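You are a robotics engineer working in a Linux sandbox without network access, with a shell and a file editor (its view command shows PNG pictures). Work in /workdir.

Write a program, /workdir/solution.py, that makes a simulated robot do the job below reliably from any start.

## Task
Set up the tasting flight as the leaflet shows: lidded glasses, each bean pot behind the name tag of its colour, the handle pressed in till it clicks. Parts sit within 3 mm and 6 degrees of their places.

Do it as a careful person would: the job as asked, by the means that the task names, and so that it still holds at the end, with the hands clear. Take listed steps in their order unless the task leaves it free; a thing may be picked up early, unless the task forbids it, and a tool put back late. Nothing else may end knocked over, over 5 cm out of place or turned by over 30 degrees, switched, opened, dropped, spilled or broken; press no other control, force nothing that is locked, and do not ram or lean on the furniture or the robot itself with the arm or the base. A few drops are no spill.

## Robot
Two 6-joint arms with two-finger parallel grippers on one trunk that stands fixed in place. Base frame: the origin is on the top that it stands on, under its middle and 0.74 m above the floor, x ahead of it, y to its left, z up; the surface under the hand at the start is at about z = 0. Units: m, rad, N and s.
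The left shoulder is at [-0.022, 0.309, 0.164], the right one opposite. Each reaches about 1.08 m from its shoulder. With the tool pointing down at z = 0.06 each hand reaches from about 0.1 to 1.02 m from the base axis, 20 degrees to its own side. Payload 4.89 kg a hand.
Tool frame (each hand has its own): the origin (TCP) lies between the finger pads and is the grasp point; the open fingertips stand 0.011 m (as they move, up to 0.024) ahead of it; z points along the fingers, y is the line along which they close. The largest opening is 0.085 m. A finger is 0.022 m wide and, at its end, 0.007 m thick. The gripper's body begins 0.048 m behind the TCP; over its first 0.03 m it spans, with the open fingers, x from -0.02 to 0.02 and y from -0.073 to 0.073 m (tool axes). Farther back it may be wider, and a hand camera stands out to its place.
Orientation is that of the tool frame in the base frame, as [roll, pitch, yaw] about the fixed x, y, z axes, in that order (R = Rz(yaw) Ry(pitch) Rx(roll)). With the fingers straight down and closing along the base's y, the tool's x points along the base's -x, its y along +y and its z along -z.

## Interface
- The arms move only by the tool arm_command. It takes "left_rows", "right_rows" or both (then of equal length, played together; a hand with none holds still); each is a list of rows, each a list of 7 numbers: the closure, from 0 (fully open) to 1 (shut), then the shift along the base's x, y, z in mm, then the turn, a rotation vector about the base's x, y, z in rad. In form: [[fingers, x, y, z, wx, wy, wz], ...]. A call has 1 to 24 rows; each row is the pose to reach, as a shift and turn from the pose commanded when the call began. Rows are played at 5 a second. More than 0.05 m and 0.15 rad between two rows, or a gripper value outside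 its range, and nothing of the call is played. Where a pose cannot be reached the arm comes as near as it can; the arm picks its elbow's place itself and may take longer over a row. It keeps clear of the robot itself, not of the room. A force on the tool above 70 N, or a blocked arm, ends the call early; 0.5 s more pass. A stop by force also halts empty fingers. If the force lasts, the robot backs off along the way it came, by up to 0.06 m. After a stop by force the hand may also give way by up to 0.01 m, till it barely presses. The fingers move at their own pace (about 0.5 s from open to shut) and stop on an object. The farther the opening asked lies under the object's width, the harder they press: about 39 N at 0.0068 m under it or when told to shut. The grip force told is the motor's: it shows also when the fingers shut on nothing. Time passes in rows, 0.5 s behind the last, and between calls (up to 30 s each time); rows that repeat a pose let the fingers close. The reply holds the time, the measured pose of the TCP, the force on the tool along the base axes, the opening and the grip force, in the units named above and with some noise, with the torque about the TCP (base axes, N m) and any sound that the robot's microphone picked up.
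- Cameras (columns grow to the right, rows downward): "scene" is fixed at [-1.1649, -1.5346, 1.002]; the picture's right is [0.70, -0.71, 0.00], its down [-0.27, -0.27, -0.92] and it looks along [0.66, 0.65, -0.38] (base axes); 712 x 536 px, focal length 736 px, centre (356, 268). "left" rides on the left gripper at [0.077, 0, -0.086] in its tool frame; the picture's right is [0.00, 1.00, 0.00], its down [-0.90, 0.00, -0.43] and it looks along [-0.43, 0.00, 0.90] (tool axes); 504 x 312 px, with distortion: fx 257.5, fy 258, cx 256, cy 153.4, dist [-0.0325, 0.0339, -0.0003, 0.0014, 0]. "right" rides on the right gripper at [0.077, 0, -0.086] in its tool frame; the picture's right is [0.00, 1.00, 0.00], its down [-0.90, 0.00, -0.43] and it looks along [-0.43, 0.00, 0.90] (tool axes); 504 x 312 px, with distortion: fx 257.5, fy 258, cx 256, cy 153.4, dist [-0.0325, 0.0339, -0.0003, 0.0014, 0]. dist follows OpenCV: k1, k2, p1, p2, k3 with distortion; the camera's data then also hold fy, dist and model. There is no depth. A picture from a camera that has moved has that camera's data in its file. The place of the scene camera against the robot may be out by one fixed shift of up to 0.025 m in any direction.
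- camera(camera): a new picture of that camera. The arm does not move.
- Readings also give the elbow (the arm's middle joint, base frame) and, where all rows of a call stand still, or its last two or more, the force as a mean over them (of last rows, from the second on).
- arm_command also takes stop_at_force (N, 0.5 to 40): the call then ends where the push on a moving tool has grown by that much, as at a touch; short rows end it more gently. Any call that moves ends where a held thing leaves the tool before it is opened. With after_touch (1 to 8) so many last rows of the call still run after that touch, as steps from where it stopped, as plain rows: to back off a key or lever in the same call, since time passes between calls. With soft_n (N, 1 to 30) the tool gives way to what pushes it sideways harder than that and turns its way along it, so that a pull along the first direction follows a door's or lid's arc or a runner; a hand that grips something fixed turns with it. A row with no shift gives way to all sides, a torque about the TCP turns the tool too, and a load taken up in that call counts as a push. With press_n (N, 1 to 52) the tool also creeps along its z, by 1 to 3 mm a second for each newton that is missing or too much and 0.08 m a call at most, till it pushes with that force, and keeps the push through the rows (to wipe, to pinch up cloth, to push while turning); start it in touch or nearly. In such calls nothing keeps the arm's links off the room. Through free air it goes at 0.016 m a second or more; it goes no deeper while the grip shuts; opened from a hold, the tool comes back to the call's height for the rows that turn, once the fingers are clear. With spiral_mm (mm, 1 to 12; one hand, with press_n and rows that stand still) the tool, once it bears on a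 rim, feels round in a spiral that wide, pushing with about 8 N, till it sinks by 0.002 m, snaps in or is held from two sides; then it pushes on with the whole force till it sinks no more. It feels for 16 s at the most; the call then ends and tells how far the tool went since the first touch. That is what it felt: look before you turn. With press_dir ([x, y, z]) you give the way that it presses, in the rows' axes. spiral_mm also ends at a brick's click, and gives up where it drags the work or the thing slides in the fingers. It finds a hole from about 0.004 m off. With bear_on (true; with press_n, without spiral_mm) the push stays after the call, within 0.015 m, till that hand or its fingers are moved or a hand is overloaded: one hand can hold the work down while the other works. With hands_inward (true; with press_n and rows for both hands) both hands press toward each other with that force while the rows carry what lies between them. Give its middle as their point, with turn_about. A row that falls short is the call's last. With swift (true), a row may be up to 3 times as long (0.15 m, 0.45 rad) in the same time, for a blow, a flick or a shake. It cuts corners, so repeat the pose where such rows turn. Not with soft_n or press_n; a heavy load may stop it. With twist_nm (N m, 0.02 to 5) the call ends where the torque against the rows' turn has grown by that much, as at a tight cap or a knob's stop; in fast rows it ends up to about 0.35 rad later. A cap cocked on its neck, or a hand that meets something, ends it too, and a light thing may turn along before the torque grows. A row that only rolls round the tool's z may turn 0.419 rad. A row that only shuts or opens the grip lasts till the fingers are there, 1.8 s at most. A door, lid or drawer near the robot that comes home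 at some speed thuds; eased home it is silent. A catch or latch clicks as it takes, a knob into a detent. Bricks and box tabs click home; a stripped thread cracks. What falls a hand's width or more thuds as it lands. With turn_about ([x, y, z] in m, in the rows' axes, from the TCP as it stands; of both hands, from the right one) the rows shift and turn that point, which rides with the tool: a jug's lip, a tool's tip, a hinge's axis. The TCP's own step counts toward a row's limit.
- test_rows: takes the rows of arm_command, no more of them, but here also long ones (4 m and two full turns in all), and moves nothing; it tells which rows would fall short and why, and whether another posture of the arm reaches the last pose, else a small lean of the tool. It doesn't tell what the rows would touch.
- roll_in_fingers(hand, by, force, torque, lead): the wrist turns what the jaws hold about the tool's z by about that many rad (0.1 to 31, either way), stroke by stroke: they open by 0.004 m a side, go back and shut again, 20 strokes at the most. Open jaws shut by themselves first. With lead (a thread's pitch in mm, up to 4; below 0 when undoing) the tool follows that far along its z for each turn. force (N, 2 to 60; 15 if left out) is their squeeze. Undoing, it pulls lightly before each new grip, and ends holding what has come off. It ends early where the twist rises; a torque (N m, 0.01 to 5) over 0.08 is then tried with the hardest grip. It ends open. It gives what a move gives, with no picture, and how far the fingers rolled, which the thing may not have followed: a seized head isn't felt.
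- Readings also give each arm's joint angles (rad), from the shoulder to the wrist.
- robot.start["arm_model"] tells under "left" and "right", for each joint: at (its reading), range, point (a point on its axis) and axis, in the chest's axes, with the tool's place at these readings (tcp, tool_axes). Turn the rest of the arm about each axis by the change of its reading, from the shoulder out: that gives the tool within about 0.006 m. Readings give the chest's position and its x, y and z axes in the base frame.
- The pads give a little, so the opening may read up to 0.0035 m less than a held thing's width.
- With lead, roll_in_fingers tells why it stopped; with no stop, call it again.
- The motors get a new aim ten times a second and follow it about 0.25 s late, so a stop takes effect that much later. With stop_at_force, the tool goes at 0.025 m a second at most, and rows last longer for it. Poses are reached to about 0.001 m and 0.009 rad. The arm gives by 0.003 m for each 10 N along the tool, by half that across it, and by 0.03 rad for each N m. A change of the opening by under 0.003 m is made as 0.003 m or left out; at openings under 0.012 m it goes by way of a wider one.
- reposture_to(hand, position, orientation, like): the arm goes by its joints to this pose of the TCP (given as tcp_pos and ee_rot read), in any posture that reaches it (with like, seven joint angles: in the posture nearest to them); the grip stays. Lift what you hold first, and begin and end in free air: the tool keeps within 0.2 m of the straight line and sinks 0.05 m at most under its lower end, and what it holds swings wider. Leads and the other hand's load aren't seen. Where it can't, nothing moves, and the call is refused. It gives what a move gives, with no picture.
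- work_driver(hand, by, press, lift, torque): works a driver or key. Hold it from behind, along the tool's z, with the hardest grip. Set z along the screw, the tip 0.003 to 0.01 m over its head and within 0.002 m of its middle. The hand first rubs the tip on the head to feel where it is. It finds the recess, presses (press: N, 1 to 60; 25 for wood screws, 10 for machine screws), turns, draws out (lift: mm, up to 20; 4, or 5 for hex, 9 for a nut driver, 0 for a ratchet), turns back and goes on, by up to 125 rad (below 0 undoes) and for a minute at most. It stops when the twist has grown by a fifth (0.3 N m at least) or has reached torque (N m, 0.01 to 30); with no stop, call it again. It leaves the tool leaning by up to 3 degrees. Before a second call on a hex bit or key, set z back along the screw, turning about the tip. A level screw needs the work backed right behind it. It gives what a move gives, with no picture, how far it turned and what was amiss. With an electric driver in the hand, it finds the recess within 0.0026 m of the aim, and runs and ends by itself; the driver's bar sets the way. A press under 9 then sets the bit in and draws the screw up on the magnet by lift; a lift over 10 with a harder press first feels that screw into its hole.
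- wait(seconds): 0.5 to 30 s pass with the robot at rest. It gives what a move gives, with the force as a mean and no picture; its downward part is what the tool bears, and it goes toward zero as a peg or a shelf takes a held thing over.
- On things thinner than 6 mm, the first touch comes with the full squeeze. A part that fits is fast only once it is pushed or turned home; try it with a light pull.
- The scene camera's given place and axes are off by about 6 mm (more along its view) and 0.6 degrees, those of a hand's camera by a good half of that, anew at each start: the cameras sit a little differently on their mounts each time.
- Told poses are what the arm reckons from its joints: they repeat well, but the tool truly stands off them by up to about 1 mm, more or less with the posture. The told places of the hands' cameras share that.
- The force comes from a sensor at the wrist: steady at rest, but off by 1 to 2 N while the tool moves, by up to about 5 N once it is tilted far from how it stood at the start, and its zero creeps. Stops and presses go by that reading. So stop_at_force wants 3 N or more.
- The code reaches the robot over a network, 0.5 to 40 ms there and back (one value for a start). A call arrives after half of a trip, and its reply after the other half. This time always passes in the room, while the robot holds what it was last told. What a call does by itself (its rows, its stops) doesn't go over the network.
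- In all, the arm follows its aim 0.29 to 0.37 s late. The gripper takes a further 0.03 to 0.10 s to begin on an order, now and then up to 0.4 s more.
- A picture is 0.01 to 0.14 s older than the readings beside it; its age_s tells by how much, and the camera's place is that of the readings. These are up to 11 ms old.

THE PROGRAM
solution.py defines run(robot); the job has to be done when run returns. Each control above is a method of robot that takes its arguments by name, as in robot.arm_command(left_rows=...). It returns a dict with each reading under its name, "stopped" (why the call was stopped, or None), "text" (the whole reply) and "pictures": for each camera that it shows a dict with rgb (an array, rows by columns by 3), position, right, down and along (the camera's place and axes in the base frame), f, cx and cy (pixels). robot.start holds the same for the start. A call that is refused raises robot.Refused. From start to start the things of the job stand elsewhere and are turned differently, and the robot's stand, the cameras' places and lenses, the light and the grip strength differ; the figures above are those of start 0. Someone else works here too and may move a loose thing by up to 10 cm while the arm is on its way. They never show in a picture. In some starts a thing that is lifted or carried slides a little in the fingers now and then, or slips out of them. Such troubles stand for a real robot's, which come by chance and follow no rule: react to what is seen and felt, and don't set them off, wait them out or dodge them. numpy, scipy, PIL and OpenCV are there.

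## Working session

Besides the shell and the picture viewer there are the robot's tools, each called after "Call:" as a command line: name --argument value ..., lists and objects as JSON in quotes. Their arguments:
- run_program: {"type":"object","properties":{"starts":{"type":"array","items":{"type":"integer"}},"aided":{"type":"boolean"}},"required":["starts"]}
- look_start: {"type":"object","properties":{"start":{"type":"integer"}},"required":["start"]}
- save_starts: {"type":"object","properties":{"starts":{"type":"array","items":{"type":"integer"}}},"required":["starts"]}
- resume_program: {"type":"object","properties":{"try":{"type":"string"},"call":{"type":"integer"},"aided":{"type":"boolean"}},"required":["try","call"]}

Start 0 reads:
time: 0.0
left_tcp_pos: [0.4724, -0.0481, 0.2855]
left_ee_rot: [3.142, 0.0, 3.142]
left_ft_force: [0.0, 0.0, 0.0]
left_wrist_torque: [0.0, 0.0, 0.0]
left_grip_width: 0.0851
left_grip_force: 0.1
left_joint angles: [0.632, 0.284, 0.0, 1.398, 1.684, 1.571, 0.632]
left_elbow: [0.1518, 0.3439, 0.5719]
right_tcp_pos: [0.3957, -0.5065, 0.325]
right_ee_rot: [-3.141, 0.0, -3.142]
right_ft_force: [0.0, 0.0, 0.0]
right_wrist_torque: [0.0, 0.0, 0.0]
right_grip_width: 0.0851
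right_grip_force: 0.1
right_joint angles: [-0.649, -0.417, 0.0, 1.951, 1.534, 1.571, -0.649]
right_elbow: [-0.073, -0.3111, 0.553]
chest position: [0.0001, -0.0002, 0.1639]
chest axes: [[1.0, 0.0, 0.0], [0.0, 1.0, 0.0], [0.0, 0.0, 1.0]]
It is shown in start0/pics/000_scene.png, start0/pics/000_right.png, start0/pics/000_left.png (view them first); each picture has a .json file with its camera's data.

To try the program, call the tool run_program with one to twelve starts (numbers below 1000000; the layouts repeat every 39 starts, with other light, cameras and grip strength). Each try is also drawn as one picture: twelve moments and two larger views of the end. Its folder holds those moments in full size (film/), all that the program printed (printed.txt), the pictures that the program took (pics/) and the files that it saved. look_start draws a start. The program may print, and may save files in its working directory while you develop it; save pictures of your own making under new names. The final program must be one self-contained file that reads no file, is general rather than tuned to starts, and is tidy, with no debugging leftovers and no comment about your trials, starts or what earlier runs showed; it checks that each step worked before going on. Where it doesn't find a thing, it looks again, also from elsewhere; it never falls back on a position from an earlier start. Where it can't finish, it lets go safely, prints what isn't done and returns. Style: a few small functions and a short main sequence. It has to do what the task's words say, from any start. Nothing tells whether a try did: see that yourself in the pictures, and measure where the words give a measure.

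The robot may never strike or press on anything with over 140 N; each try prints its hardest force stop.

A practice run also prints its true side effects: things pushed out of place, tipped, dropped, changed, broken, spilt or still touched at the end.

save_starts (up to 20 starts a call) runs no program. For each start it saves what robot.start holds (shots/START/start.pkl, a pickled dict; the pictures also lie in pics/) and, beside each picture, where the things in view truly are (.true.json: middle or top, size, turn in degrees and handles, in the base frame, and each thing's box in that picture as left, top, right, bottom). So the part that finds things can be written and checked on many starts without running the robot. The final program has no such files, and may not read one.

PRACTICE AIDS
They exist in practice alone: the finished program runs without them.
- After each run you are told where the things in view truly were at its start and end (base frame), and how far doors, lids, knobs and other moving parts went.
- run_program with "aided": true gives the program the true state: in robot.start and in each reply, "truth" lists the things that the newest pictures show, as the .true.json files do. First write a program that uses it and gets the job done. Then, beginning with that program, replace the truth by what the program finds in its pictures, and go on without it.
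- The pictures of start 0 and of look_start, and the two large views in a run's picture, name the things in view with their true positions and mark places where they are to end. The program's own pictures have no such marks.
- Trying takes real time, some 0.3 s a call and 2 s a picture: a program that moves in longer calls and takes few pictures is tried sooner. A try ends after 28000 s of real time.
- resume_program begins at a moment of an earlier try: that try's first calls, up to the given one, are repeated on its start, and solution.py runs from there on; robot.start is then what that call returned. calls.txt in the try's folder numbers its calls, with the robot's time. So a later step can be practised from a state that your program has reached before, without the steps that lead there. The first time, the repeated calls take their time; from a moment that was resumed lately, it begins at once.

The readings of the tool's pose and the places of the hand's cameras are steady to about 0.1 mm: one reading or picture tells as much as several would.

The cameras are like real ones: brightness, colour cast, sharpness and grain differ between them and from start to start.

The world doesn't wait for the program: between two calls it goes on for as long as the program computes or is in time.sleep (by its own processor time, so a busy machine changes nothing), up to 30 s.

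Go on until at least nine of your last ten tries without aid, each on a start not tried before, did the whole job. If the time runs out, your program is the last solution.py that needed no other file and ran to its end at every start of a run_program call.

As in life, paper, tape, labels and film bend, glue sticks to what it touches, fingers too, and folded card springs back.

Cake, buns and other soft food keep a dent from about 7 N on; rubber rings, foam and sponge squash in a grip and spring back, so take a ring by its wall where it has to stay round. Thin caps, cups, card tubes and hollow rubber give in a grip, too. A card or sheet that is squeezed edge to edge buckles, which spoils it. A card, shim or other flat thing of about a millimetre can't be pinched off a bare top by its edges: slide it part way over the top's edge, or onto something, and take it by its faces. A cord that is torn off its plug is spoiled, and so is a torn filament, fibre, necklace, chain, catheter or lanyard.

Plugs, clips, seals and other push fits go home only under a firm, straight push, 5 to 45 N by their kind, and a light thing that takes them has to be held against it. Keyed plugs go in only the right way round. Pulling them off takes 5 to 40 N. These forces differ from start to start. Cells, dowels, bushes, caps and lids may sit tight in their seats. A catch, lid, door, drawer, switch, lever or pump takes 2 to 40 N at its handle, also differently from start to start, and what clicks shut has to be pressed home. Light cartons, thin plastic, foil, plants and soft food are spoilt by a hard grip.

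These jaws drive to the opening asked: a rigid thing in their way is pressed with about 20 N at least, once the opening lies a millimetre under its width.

```bash
cd /workdir; ls -laR . | head -50; cat start0/pics/*.json; nproc; free -g; python3 -V; pip list 2>/dev/null
```

```text
.:
total 16
drwxr-xr-x  4 agent agent 4096 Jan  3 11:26 .
drwxr-xr-x 22 root  root  4096 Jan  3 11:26 ..
drwxr-xr-x  2 agent agent 4096 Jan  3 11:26 pics
drwxr-xr-x  3 agent agent 4096 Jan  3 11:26 start0

./pics:
total 8
drwxr-xr-x 2 agent agent 4096 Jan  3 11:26 .
drwxr-xr-x 4 agent agent 4096 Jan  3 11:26 ..

./start0:
total 12
drwxr-xr-x 3 agent agent 4096 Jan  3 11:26 .
drwxr-xr-x 4 agent agent 4096 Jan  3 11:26 ..
drwxr-xr-x 2 agent agent 4096 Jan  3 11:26 pics

./start0/pics:
total 1004
drwxr-xr-x 2 agent agent   4096 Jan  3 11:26 .
drwxr-xr-x 3 agent agent   4096 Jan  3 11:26 ..
-rw-r--r-- 1 agent agent    274 Jan  1  1970 000_left.json
-rw-r--r-- 1 agent agent 215341 Jan  1  1970 000_left.png
-rw-r--r-- 1 agent agent    273 Jan  1  1970 000_right.json
-rw-r--r-- 1 agent agent 199021 Jan  1  1970 000_right.png
-rw-r--r-- 1 agent agent    199 Jan  1  1970 000_scene.json
-rw-r--r-- 1 agent agent 587197 Jan  1  1970 000_scene.png
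{"position": [0.3951, -0.048, 0.3727], "right": [-0.0006, 1.0, 0.0006], "down": [0.9027, 0.0003, 0.4305], "along": [0.4305, 0.0008, -0.9027], "f": 257.5, "cx": 256.0, "cy": 153.4, "fy": 258.0, "dist": [-0.0325, 0.0339, -0.0003, 0.0014, 0], "model": "radial", "age_s": 0.036}{"position": [0.318, -0.5062, 0.4114], "right": [-0.001, 1.0, 0.0011], "down": [0.9029, 0.0005, 0.4299], "along": [0.4299, 0.0014, -0.9029], "f": 257.5, "cx": 256.0, "cy": 153.4, "fy": 258.0, "dist": [-0.0325, 0.0339, -0.0003, 0.0014, 0], "model": "radial", "age_s": 0.024}{"position": [-1.1649, -1.5346, 1.002], "right": [0.7008, -0.7134, 0.0], "down": [-0.2719, -0.2671, -0.9245], "along": [0.6595, 0.6479, -0.3812], "f": 736.3, "cx": 356.0, "cy": 268.0, "age_s": 0.037}2
               total        used        free      shared  buff/cache   available
Mem:               3           0           3           0           0           3
Swap:              0           0           0
Python 3.13.15
```

View /workdir/start0/pics/000_scene.png

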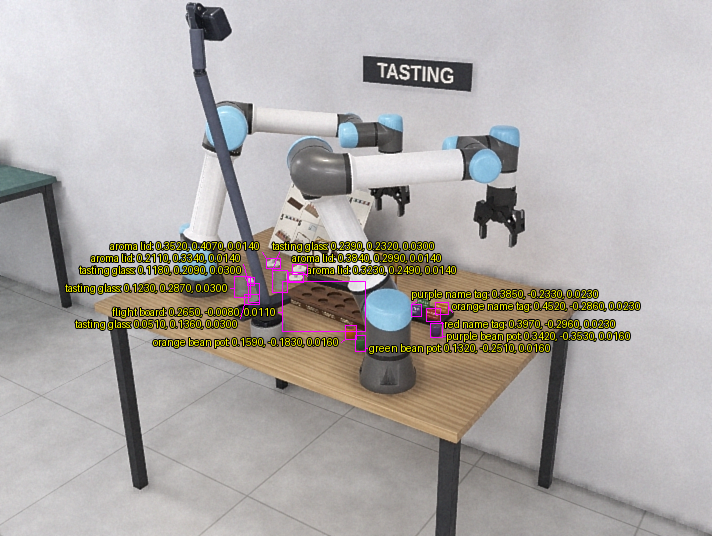

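View /workdir/start0/pics/000_left.png

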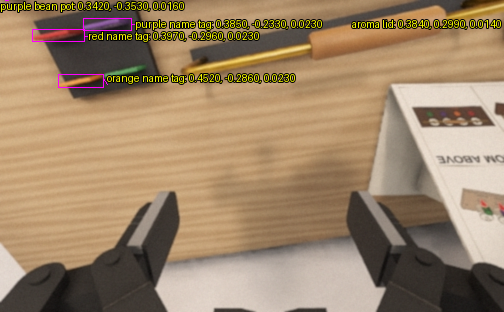

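View /workdir/start0/pics/000_right.png

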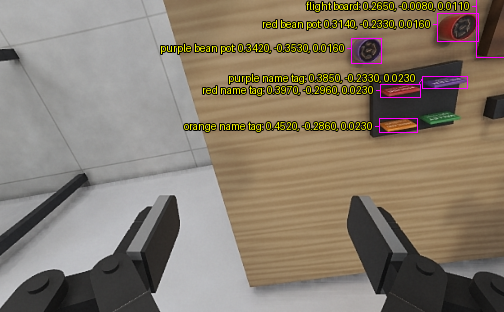

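Call:
save_starts --starts '[0,1,2,3,4,5,6,7,8,9,10,11,12,13,14,15,16,17,18,19]'

```text
shots/0: start.pkl, pics/000_scene.true.json, pics/000_right.true.json, pics/000_left.true.json
shots/1: start.pkl, pics/000_scene.true.json, pics/000_right.true.json, pics/000_left.true.json
shots/2: start.pkl, pics/000_scene.true.json, pics/000_right.true.json, pics/000_left.true.json
shots/3: start.pkl, pics/000_scene.true.json, pics/000_right.true.json, pics/000_left.true.json
shots/4: start.pkl, pics/000_scene.true.json, pics/000_right.true.json, pics/000_left.true.json
shots/5: start.pkl, pics/000_scene.true.json, pics/000_right.true.json, pics/000_left.true.json
shots/6: start.pkl, pics/000_scene.true.json, pics/000_right.true.json, pics/000_left.true.json
shots/7: start.pkl, pics/000_scene.true.json, pics/000_right.true.json, pics/000_left.true.json
shots/8: start.pkl, pics/000_scene.true.json, pics/000_right.true.json, pics/000_left.true.json
shots/9: start.pkl, pics/000_scene.true.json, pics/000_right.true.json, pics/000_left.true.json
shots/10: start.pkl, pics/000_scene.true.json, pics/000_right.true.json, pics/000_left.true.json
shots/11: start.pkl, pics/000_scene.true.json, pics/000_right.true.json, pics/000_left.true.json
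shots/12: start.pkl, pics/000_scene.true.json, pics/000_right.true.json, pics/000_left.true.json
shots/13: start.pkl, pics/000_scene.true.json, pics/000_right.true.json, pics/000_left.true.json
shots/14: start.pkl, pics/000_scene.true.json, pics/000_right.true.json, pics/000_left.true.json
shots/15: start.pkl, pics/000_scene.true.json, pics/000_right.true.json, pics/000_left.true.json
shots/16: start.pkl, pics/000_scene.true.json, pics/000_right.true.json, pics/000_left.true.json
shots/17: start.pkl, pics/000_scene.true.json, pics/000_right.true.json, pics/000_left.true.json
shots/18: start.pkl, pics/000_scene.true.json, pics/000_right.true.json, pics/000_left.true.json
shots/19: start.pkl, pics/000_scene.true.json, pics/000_right.true.json, pics/000_left.true.json
```

Call:
look_start --start 1

```text
time: 0.0
left_tcp_pos: [0.5485, 0.1159, 0.2995]
left_ee_rot: [3.142, -0.001, -3.14]
left_ft_force: [0.0, 0.0, 0.0]
left_wrist_torque: [0.0, 0.0, 0.0]
left_grip_width: 0.0853
left_grip_force: 0.1
left_joint angles: [0.321, 0.166, 0.0, 1.511, 1.676, 1.571, 0.323]
left_elbow: [0.124, 0.3909, 0.5831]
right_tcp_pos: [0.5121, -0.4931, 0.2811]
right_ee_rot: [-3.142, 0.0, -3.14]
right_ft_force: [0.0, 0.0, 0.0]
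right_wrist_torque: [0.0, 0.0, 0.0]
right_grip_width: 0.0853
right_grip_force: 0.0
right_joint angles: [-0.457, -0.117, 0.0, 1.848, 1.733, 1.571, -0.457]
right_elbow: [0.019, -0.3921, 0.586]
chest position: [-0.0001, 0.0001, 0.164]
chest axes: [[1.0, 0.0003, 0.0], [-0.0003, 1.0, 0.0], [0.0, 0.0, 1.0]]
pictures: runs/002_start1/pics/000_scene.png, runs/002_start1/pics/000_right.png, runs/002_start1/pics/000_left.png
```

```bash
cd /workdir; ls shots/0 shots/0/pics runs/*; for c in scene left right; do echo $c; python3 -c "
import json
d=json.load(open('shots/0/pics/000_$c.true.json'))
print(type(d))
for x in (d if isinstance(d,list) else d.items()): print(x)
"; done; python3 -c "
import pickle
s=pickle.load(open('shots/0/start.pkl','rb'))
for k,v in s.items():
    if k!='pictures': print(k,':',v)
for k,v in s['pictures'].items(): print(k,{a:(b if a!='rgb' else b.shape) for a,b in v.items()})
"; python3 -c "import numpy,scipy,cv2,PIL;print(numpy.__version__,scipy.__version__,cv2.__version__,PIL.__version__)"; python3 -c "import matplotlib"; which gcc g++
```

```text
runs/002_start1:
pics

shots/0:
pics
start.pkl

shots/0/pics:
000_left.json
000_left.png
000_left.true.json
000_right.json
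000_right.png
000_right.true.json
000_scene.json
000_scene.png
000_scene.true.json
scene
<class 'dict'>
('time_s', 0.0)
('things', [{'name': 'flight board', 'centre': [0.265, -0.008, 0.011], 'size': [0.36, 0.14, 0.022], 'yaw': -85.0, 'tilt': 0, 'foot_top_z': [0.0, 0.022], 'box': [282, 281, 365, 331]}, {'name': 'tasting glass', 'centre': [0.051, 0.136, 0.03], 'size': [0.048, 0.048, 0.06], 'yaw': -73.0, 'tilt': 0, 'foot_top_z': [0.0, 0.06], 'box': [244, 294, 259, 304]}, {'name': 'aroma lid', 'centre': [0.323, 0.249, 0.014], 'size': [0.051, 0.051, 0.027], 'yaw': -71.0, 'tilt': 0, 'foot_top_z': [0.0, 0.027], 'box': [288, 272, 303, 282]}, {'name': 'red bean pot', 'centre': [0.314, -0.233, 0.016], 'size': [0.032, 0.032, 0.032], 'yaw': 20.0, 'tilt': 0, 'foot_top_z': [0.0, 0.032]}, {'name': 'red name tag', 'centre': [0.397, -0.296, 0.023], 'size': [0.044, 0.004, 0.04], 'yaw': -79.0, 'tilt': 0, 'foot_top_z': [0.003, 0.043], 'box': [426, 308, 440, 321]}, {'name': 'tasting glass', 'centre': [0.118, 0.209, 0.03], 'size': [0.048, 0.048, 0.06], 'yaw': -98.0, 'tilt': 0, 'foot_top_z': [0.0, 0.06], 'box': [248, 283, 259, 302]}, {'name': 'aroma lid', 'centre': [0.211, 0.334, 0.014], 'size': [0.051, 0.051, 0.027], 'yaw': -63.0, 'tilt': 0, 'foot_top_z': [0.0, 0.027], 'box': [247, 277, 254, 285]}, {'name': 'orange bean pot', 'centre': [0.159, -0.183, 0.016], 'size': [0.032, 0.032, 0.032], 'yaw': -51.0, 'tilt': 0, 'foot_top_z': [0.0, 0.032], 'box': [345, 325, 356, 339]}, {'name': 'orange name tag', 'centre': [0.452, -0.286, 0.023], 'size': [0.044, 0.004, 0.04], 'yaw': -79.0, 'tilt': 0, 'foot_top_z': [0.003, 0.043], 'box': [435, 302, 448, 314]}, {'name': 'tasting glass', 'centre': [0.123, 0.287, 0.03], 'size': [0.048, 0.048, 0.06], 'yaw': -64.0, 'tilt': 0, 'foot_top_z': [0.0, 0.06], 'box': [234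, 276, 250, 297]}, {'name': 'aroma lid', 'centre': [0.384, 0.299, 0.014], 'size': [0.051, 0.051, 0.027], 'yaw': -79.0, 'tilt': 0, 'foot_top_z': [0.0, 0.027], 'box': [292, 264, 307, 274]}, {'name': 'purple bean pot', 'centre': [0.342, -0.353, 0.016], 'size': [0.032, 0.032, 0.032], 'yaw': 13.0, 'tilt': 0, 'foot_top_z': [0.0, 0.032], 'box': [430, 323, 442, 337]}, {'name': 'purple name tag', 'centre': [0.385, -0.233, 0.023], 'size': [0.044, 0.004, 0.04], 'yaw': -79.0, 'tilt': 0, 'foot_top_z': [0.003, 0.043], 'box': [411, 304, 421, 316]}, {'name': 'tasting glass', 'centre': [0.239, 0.232, 0.03], 'size': [0.048, 0.048, 0.06], 'yaw': -67.0, 'tilt': 0, 'foot_top_z': [0.0, 0.06], 'box': [272, 270, 287, 292]}, {'name': 'aroma lid', 'centre': [0.352, 0.407, 0.014], 'size': [0.051, 0.051, 0.027], 'yaw': -84.0, 'tilt': 0, 'foot_top_z': [0.0, 0.027], 'box': [266, 258, 280, 268]}, {'name': 'green bean pot', 'centre': [0.132, -0.251, 0.016], 'size': [0.032, 0.032, 0.032], 'yaw': 64.0, 'tilt': 0, 'foot_top_z': [0.0, 0.032], 'box': [355, 335, 365, 351]}])
left
<class 'dict'>
('time_s', 0.0)
('things', [{'name': 'flight board', 'centre': [0.265, -0.008, 0.011], 'size': [0.36, 0.14, 0.022], 'yaw': -85.0, 'tilt': 0, 'foot_top_z': [0.0, 0.022]}, {'name': 'tasting glass', 'centre': [0.051, 0.136, 0.03], 'size': [0.048, 0.048, 0.06], 'yaw': -73.0, 'tilt': 0, 'foot_top_z': [0.0, 0.06]}, {'name': 'aroma lid', 'centre': [0.323, 0.249, 0.014], 'size': [0.051, 0.051, 0.027], 'yaw': -71.0, 'tilt': 0, 'foot_top_z': [0.0, 0.027]}, {'name': 'red bean pot', 'centre': [0.314, -0.233, 0.016], 'size': [0.032, 0.032, 0.032], 'yaw': 20.0, 'tilt': 0, 'foot_top_z': [0.0, 0.032]}, {'name': 'red name tag', 'centre': [0.397, -0.296, 0.023], 'size': [0.044, 0.004, 0.04], 'yaw': -79.0, 'tilt': 0, 'foot_top_z': [0.003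, 0.043], 'box': [32, 29, 84, 41]}, {'name': 'tasting glass', 'centre': [0.118, 0.209, 0.03], 'size': [0.048, 0.048, 0.06], 'yaw': -98.0, 'tilt': 0, 'foot_top_z': [0.0, 0.06]}, {'name': 'aroma lid', 'centre': [0.211, 0.334, 0.014], 'size': [0.051, 0.051, 0.027], 'yaw': -63.0, 'tilt': 0, 'foot_top_z': [0.0, 0.027]}, {'name': 'orange bean pot', 'centre': [0.159, -0.183, 0.016], 'size': [0.032, 0.032, 0.032], 'yaw': -51.0, 'tilt': 0, 'foot_top_z': [0.0, 0.032]}, {'name': 'orange name tag', 'centre': [0.452, -0.286, 0.023], 'size': [0.044, 0.004, 0.04], 'yaw': -79.0, 'tilt': 0, 'foot_top_z': [0.003, 0.043], 'box': [58, 74, 103, 87]}, {'name': 'tasting glass', 'centre': [0.123, 0.287, 0.03], 'size': [0.048, 0.048, 0.06], 'yaw': -64.0, 'tilt': 0, 'foot_top_z': [0.0, 0.06]}, {'name': 'aroma lid', 'centre': [0.384, 0.299, 0.014], 'size': [0.051, 0.051, 0.027], 'yaw': -79.0, 'tilt': 0, 'foot_top_z': [0.0, 0.027], 'box': [507, 8, 522, 43]}, {'name': 'purple bean pot', 'centre': [0.342, -0.353, 0.016], 'size': [0.032, 0.032, 0.032], 'yaw': 13.0, 'tilt': 0, 'foot_top_z': [0.0, 0.032], 'box': [-9, -11, 25, -1]}, {'name': 'purple name tag', 'centre': [0.385, -0.233, 0.023], 'size': [0.044, 0.004, 0.04], 'yaw': -79.0, 'tilt': 0, 'foot_top_z': [0.003, 0.043], 'box': [83, 18, 131, 30]}, {'name': 'tasting glass', 'centre': [0.239, 0.232, 0.03], 'size': [0.048, 0.048, 0.06], 'yaw': -67.0, 'tilt': 0, 'foot_top_z': [0.0, 0.06]}, {'name': 'aroma lid', 'centre': [0.352, 0.407, 0.014], 'size': [0.051, 0.051, 0.027], 'yaw': -84.0, 'tilt': 0, 'foot_top_z': [0.0, 0.027]}, {'name': 'green bean pot', 'centre': [0.132, -0.251, 0.016], 'size': [0.032, 0.032, 0.032], 'yaw': 64.0, 'tilt': 0, 'foot_top_z': [0.0, 0.032]}])
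right
<class 'dict'>
('time_s', 0.0)
('things', [{'name': 'flight board', 'centre': [0.265, -0.008, 0.011], 'size': [0.36, 0.14, 0.022], 'yaw': -85.0, 'tilt': 0, 'foot_top_z': [0.0, 0.022], 'box': [476, -12, 523, 57]}, {'name': 'tasting glass', 'centre': [0.051, 0.136, 0.03], 'size': [0.048, 0.048, 0.06], 'yaw': -73.0, 'tilt': 0, 'foot_top_z': [0.0, 0.06]}, {'name': 'aroma lid', 'centre': [0.323, 0.249, 0.014], 'size': [0.051, 0.051, 0.027], 'yaw': -71.0, 'tilt': 0, 'foot_top_z': [0.0, 0.027]}, {'name': 'red bean pot', 'centre': [0.314, -0.233, 0.016], 'size': [0.032, 0.032, 0.032], 'yaw': 20.0, 'tilt': 0, 'foot_top_z': [0.0, 0.032], 'box': [437, 13, 478, 41]}, {'name': 'red name tag', 'centre': [0.397, -0.296, 0.023], 'size': [0.044, 0.004, 0.04], 'yaw': -79.0, 'tilt': 0, 'foot_top_z': [0.003, 0.043], 'box': [380, 84, 420, 97]}, {'name': 'tasting glass', 'centre': [0.118, 0.209, 0.03], 'size': [0.048, 0.048, 0.06], 'yaw': -98.0, 'tilt': 0, 'foot_top_z': [0.0, 0.06]}, {'name': 'aroma lid', 'centre': [0.211, 0.334, 0.014], 'size': [0.051, 0.051, 0.027], 'yaw': -63.0, 'tilt': 0, 'foot_top_z': [0.0, 0.027]}, {'name': 'orange bean pot', 'centre': [0.159, -0.183, 0.016], 'size': [0.032, 0.032, 0.032], 'yaw': -51.0, 'tilt': 0, 'foot_top_z': [0.0, 0.032]}, {'name': 'orange name tag', 'centre': [0.452, -0.286, 0.023], 'size': [0.044, 0.004, 0.04], 'yaw': -79.0, 'tilt': 0, 'foot_top_z': [0.003, 0.043], 'box': [379, 118, 417, 132]}, {'name': 'tasting glass', 'centre': [0.123, 0.287, 0.03], 'size': [0.048, 0.048, 0.06], 'yaw': -64.0, 'tilt': 0, 'foot_top_z': [0.0, 0.06]}, {'name': 'aroma lid', 'centre': [0.384, 0.299, 0.014], 'size': [0.051, 0.051, 0.027], 'yaw': -79.0, 'tilt': 0, 'foot_top_z': [0.0, 0.027]}, {'name': 'purple bean pot', 'centre': [0.342, -0.353, 0.016], 'size': [0.032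, 0.032, 0.032], 'yaw': 13.0, 'tilt': 0, 'foot_top_z': [0.0, 0.032], 'box': [351, 38, 381, 63]}, {'name': 'purple name tag', 'centre': [0.385, -0.233, 0.023], 'size': [0.044, 0.004, 0.04], 'yaw': -79.0, 'tilt': 0, 'foot_top_z': [0.003, 0.043], 'box': [422, 76, 467, 88]}, {'name': 'tasting glass', 'centre': [0.239, 0.232, 0.03], 'size': [0.048, 0.048, 0.06], 'yaw': -67.0, 'tilt': 0, 'foot_top_z': [0.0, 0.06]}, {'name': 'aroma lid', 'centre': [0.352, 0.407, 0.014], 'size': [0.051, 0.051, 0.027], 'yaw': -84.0, 'tilt': 0, 'foot_top_z': [0.0, 0.027]}, {'name': 'green bean pot', 'centre': [0.132, -0.251, 0.016], 'size': [0.032, 0.032, 0.032], 'yaw': 64.0, 'tilt': 0, 'foot_top_z': [0.0, 0.032]}])
stopped : None
text : time: 0.0
left_tcp_pos: [0.4724, -0.0481, 0.2855]
left_ee_rot: [3.142, 0.0, 3.142]
left_ft_force: [0.0, 0.0, 0.0]
left_wrist_torque: [0.0, 0.0, 0.0]
left_grip_width: 0.0851
left_grip_force: 0.1
left_joint angles: [0.632, 0.284, 0.0, 1.398, 1.684, 1.571, 0.632]
left_elbow: [0.1518, 0.3439, 0.5719]
right_tcp_pos: [0.3957, -0.5065, 0.325]
right_ee_rot: [-3.141, 0.0, -3.142]
right_ft_force: [0.0, 0.0, 0.0]
right_wrist_torque: [0.0, 0.0, 0.0]
right_grip_width: 0.0851
right_grip_force: 0.1
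right_joint angles: [-0.649, -0.417, 0.0, 1.951, 1.534, 1.571, -0.649]
right_elbow: [-0.073, -0.3111, 0.553]
chest position: [0.0001, -0.0002, 0.1639]
chest axes: [[1.0, 0.0, 0.0], [0.0, 1.0, 0.0], [0.0, 0.0, 1.0]]
time : 0.0
left_tcp_pos : [0.4724, -0.0481, 0.2855]
left_ee_rot : [3.142, 0.0, 3.142]
left_ft_force : [0.0, 0.0, 0.0]
left_wrist_torque : [0.0, 0.0, 0.0]
left_grip_width : 0.0851
left_grip_force : 0.1
left_joint angles : [0.632, 0.284, 0.0, 1.398, 1.684, 1.571, 0.632]
left_elbow : [0.1518, 0.3439, 0.5719]
right_tcp_pos : [0.3957, -0.5065, 0.325]
right_ee_rot : [-3.141, 0.0, -3.142]
right_ft_force : [0.0, 0.0, 0.0]
right_wrist_torque : [0.0, 0.0, 0.0]
right_grip_width : 0.0851
right_grip_force : 0.1
right_joint angles : [-0.649, -0.417, 0.0, 1.951, 1.534, 1.571, -0.649]
right_elbow : [-0.073, -0.3111, 0.553]
chest position : [0.0001, -0.0002, 0.1639]
chest axes : [[1.0, 0.0, 0.0], [0.0, 1.0, 0.0], [0.0, 0.0, 1.0]]
arm_model : {'left': {'at': [0.63198, 0.28501, 0.0, 1.39836, 1.68354, 1.5708, 0.63163], 'range': [[-2.96706, 2.96706], [-1.65806, 1.95477], [0.0, 0.0], [0.03491, 2.86234], [-1.15192, 4.76475], [-2.96706, 2.96706], [-3.05433, 3.05433]], 'point': [[0.06, 0.42, 0.0], [-0.0215, 0.3087, 0.0], [-0.0215, 0.3087, 0.0], [0.1523, 0.3437, 0.4079], [0.4666, 0.1136, 0.3639], [0.3915, 0.0112, 0.3639], [0.4722, -0.0479, 0.2639]], 'axis': [[0.0, 0.0, -1.0], [0.5908, 0.8068, 0.0], [0.0, 0.0, 0.0], [0.5908, 0.8068, 0.0], [-0.5908, -0.8068, 0.0], [0.8068, -0.5908, 0.0001], [-0.0001, 0.0001, 1.0]], 'slides': [False, False, False, False, False, False, False], 'tcp': [0.4723, -0.0479, 0.1218], 'tool_axes': [[-1.0, 0.0004, -0.0001], [0.0004, 1.0, -0.0001], [0.0001, -0.0001, -1.0]]}, 'right': {'at': [-0.64856, -0.41644, 0.0, 1.95058, 1.53362, 1.5708, -0.64874], 'range': [[-2.96706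, 2.96706], [-1.65806, 1.95477], [0.0, 0.0], [0.03491, 2.86234], [-1.15192, 4.76475], [-2.96706, 2.96706], [-3.05433, 3.05433]], 'point': [[0.06, -0.42, 0.0], [0.1434, -0.31, 0.0], [0.1434, -0.31, 0.0], [-0.0728, -0.3106, 0.3887], [0.2394, -0.5472, 0.4031], [0.3161, -0.446, 0.4031], [0.3958, -0.5064, 0.303]], 'axis': [[0.0, 0.0, 1.0], [0.6041, 0.7969, 0.0], [0.0, 0.0, 0.0], [0.6041, 0.7969, 0.0], [-0.6041, -0.7969, 0.0], [-0.7969, 0.6041, 0.0005], [-0.0004, 0.0003, -1.0]], 'slides': [False, False, False, False, False, False, False], 'tcp': [0.3957, -0.5063, 0.161], 'tool_axes': [[-1.0, -0.0001, 0.0004], [-0.0001, 1.0, 0.0003], [-0.0004, 0.0003, -1.0]]}}
scene {'position': array([-1.1649, -1.5346,  1.002 ]), 'right': array([ 0.7008, -0.7134,  0.    ]), 'down': array([-0.2719, -0.2671, -0.9245]), 'along': array([ 0.6595,  0.6479, -0.3812]), 'f': 736.3, 'cx': 356.0, 'cy': 268.0, 'age_s': 0.037, 'rgb': (536, 712, 3)}
right {'position': array([ 0.318 , -0.5062,  0.4114]), 'right': array([-0.001 ,  1.    ,  0.0011]), 'down': array([9.029e-01, 5.000e-04, 4.299e-01]), 'along': array([ 0.4299,  0.0014, -0.9029]), 'f': 257.5, 'cx': 256.0, 'cy': 153.4, 'fy': 258.0, 'dist': array([-0.0325,  0.0339, -0.0003,  0.0014,  0.    ]), 'model': 'radial', 'age_s': 0.024, 'rgb': (312, 504, 3)}
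left {'position': array([ 0.3951, -0.048 ,  0.3727]), 'right': array([-6.e-04,  1.e+00,  6.e-04]), 'down': array([9.027e-01, 3.000e-04, 4.305e-01]), 'along': array([ 4.305e-01,  8.000e-04, -9.027e-01]), 'f': 257.5, 'cx': 256.0, 'cy': 153.4, 'fy': 258.0, 'dist': array([-0.0325,  0.0339, -0.0003,  0.0014,  0.    ]), 'model': 'radial', 'age_s': 0.036, 'rgb': (312, 504, 3)}
2.3.5 1.16.1 4.12.0 12.3.0Traceback (most recent call last):
  File "<string>", line 1, in <module>
    import matplotlib
ModuleNotFoundError: No module named 'matplotlib'
which: no gcc in (/usr/local/sbin:/usr/local/bin:/usr/sbin:/usr/bin:/sbin:/bin)
which: no g++ in (/usr/local/sbin:/usr/local/bin:/usr/sbin:/usr/bin:/sbin:/bin)
```

View /workdir/runs/002_start1/pics/000_scene.png

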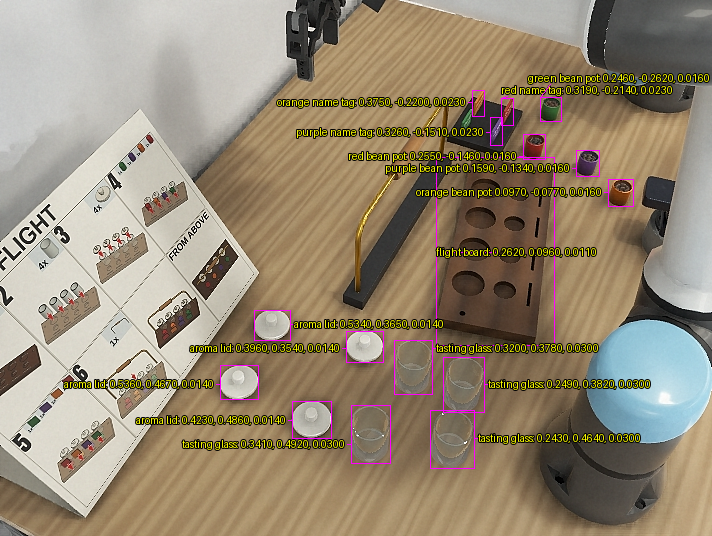

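View /workdir/runs/002_start1/pics/000_left.png

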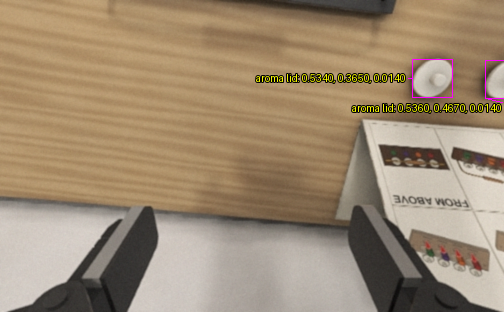

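```bash
cd /workdir; mkdir -p v; cat > mont.py <<'E'
import sys, numpy as np, cv2
def mont(files, out, cols=3, scale=1.0, labels=None):
    ims=[cv2.imread(f) if isinstance(f,str) else f for f in files]
    ims=[cv2.resize(i,None,fx=scale,fy=scale,interpolation=cv2.INTER_CUBIC if scale>1 else cv2.INTER_AREA) for i in ims]
    h=max(i.shape[0] for i in ims); w=max(i.shape[1] for i in ims)
    rows=(len(ims)+cols-1)//cols
    M=np.zeros((rows*h,cols*w,3),np.uint8)
    for k,i in enumerate(ims):
        y,x=k//cols*h,k%cols*w
        M[y:y+i.shape[0],x:x+i.shape[1]]=i
        l=labels[k] if labels else (files[k][-28:] if isinstance(files[k],str) else str(k))
        cv2.putText(M,l,(x+3,y+14),0,0.45,(0,0,0),3);cv2.putText(M,l,(x+3,y+14),0,0.45,(0,255,255),1)
    cv2.imwrite(out,M)
if __name__=='__main__':
    mont(sys.argv[4:],sys.argv[1],int(sys.argv[2]),float(sys.argv[3]))
E
python3 mont.py v/s1.png 3 0.9 shots/{0,1,2,3,4,5}/pics/000_scene.png; python3 mont.py v/s2.png 3 0.9 shots/{6,7,8,9,10,11}/pics/000_scene.png;  python3 mont.py v/s3.png 4 0.7 shots/{12,13,14,15,16,17,18,19}/pics/000_scene.png
```

```text
(no output)
```

View /workdir/v/s1.png

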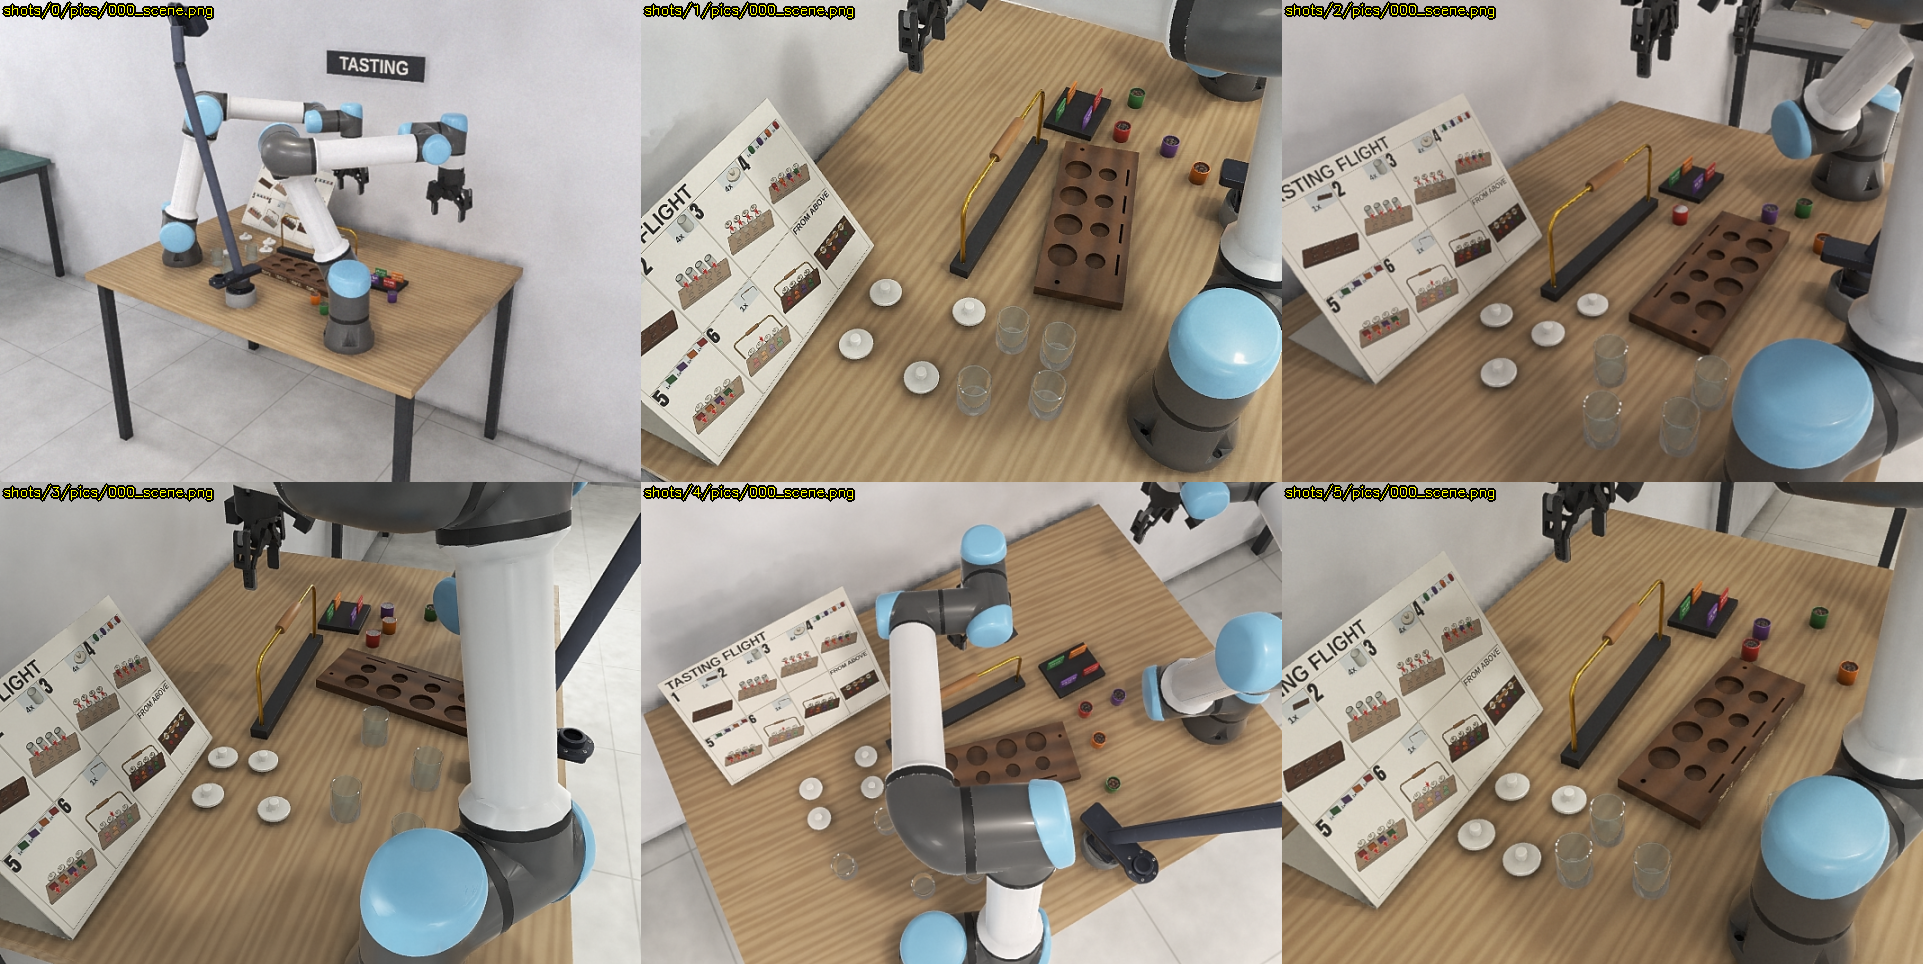

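View /workdir/v/s2.png

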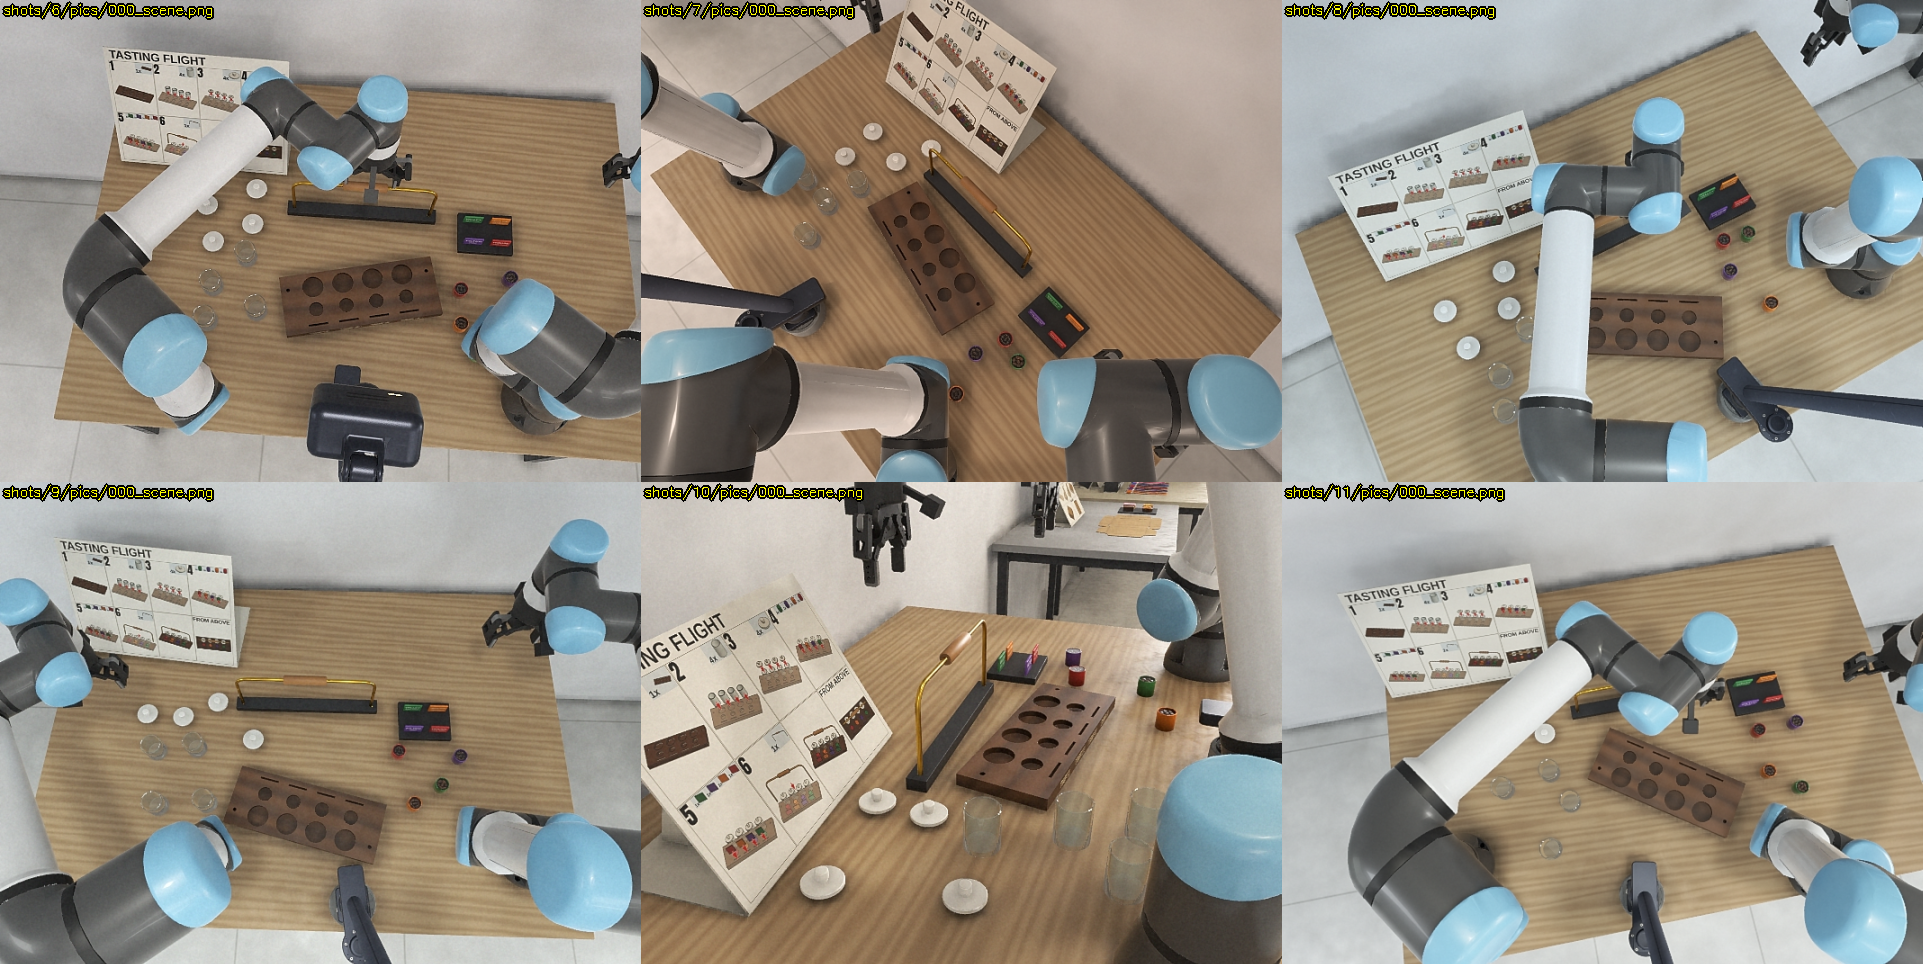

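View /workdir/v/s3.png

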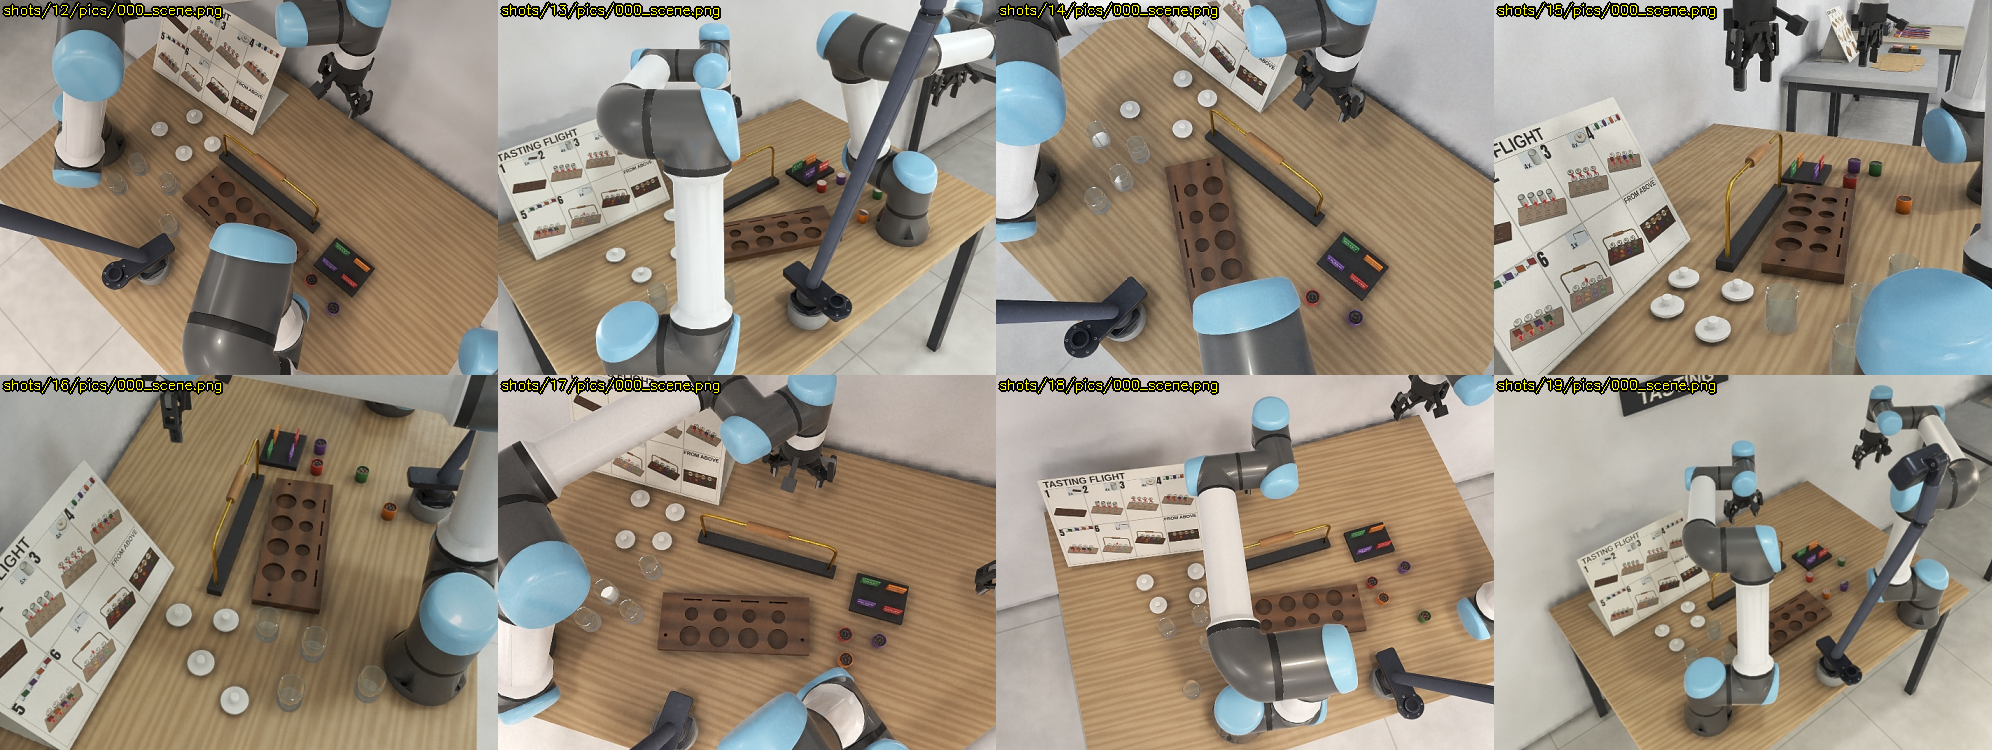

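Call:
save_starts --starts '[20,21,22,23,24,25,26,27,28,29,30,31,32,33,34,35,36,37,38,39]'

```text
shots/20: start.pkl, pics/000_scene.true.json, pics/000_right.true.json, pics/000_left.true.json
shots/21: start.pkl, pics/000_scene.true.json, pics/000_right.true.json, pics/000_left.true.json
shots/22: start.pkl, pics/000_scene.true.json, pics/000_right.true.json, pics/000_left.true.json
shots/23: start.pkl, pics/000_scene.true.json, pics/000_right.true.json, pics/000_left.true.json
shots/24: start.pkl, pics/000_scene.true.json, pics/000_right.true.json, pics/000_left.true.json
shots/25: start.pkl, pics/000_scene.true.json, pics/000_right.true.json, pics/000_left.true.json
shots/26: start.pkl, pics/000_scene.true.json, pics/000_right.true.json, pics/000_left.true.json
shots/27: start.pkl, pics/000_scene.true.json, pics/000_right.true.json, pics/000_left.true.json
shots/28: start.pkl, pics/000_scene.true.json, pics/000_right.true.json, pics/000_left.true.json
shots/29: start.pkl, pics/000_scene.true.json, pics/000_right.true.json, pics/000_left.true.json
shots/30: start.pkl, pics/000_scene.true.json, pics/000_right.true.json, pics/000_left.true.json
shots/31: start.pkl, pics/000_scene.true.json, pics/000_right.true.json, pics/000_left.true.json
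shots/32: start.pkl, pics/000_scene.true.json, pics/000_right.true.json, pics/000_left.true.json
shots/33: start.pkl, pics/000_scene.true.json, pics/000_right.true.json, pics/000_left.true.json
shots/34: start.pkl, pics/000_scene.true.json, pics/000_right.true.json, pics/000_left.true.json
shots/35: start.pkl, pics/000_scene.true.json, pics/000_right.true.json, pics/000_left.true.json
shots/36: start.pkl, pics/000_scene.true.json, pics/000_right.true.json, pics/000_left.true.json
shots/37: start.pkl, pics/000_scene.true.json, pics/000_right.true.json, pics/000_left.true.json
shots/38: start.pkl, pics/000_scene.true.json, pics/000_right.true.json, pics/000_left.true.json
shots/39: start.pkl, pics/000_scene.true.json, pics/000_right.true.json, pics/000_left.true.json
```

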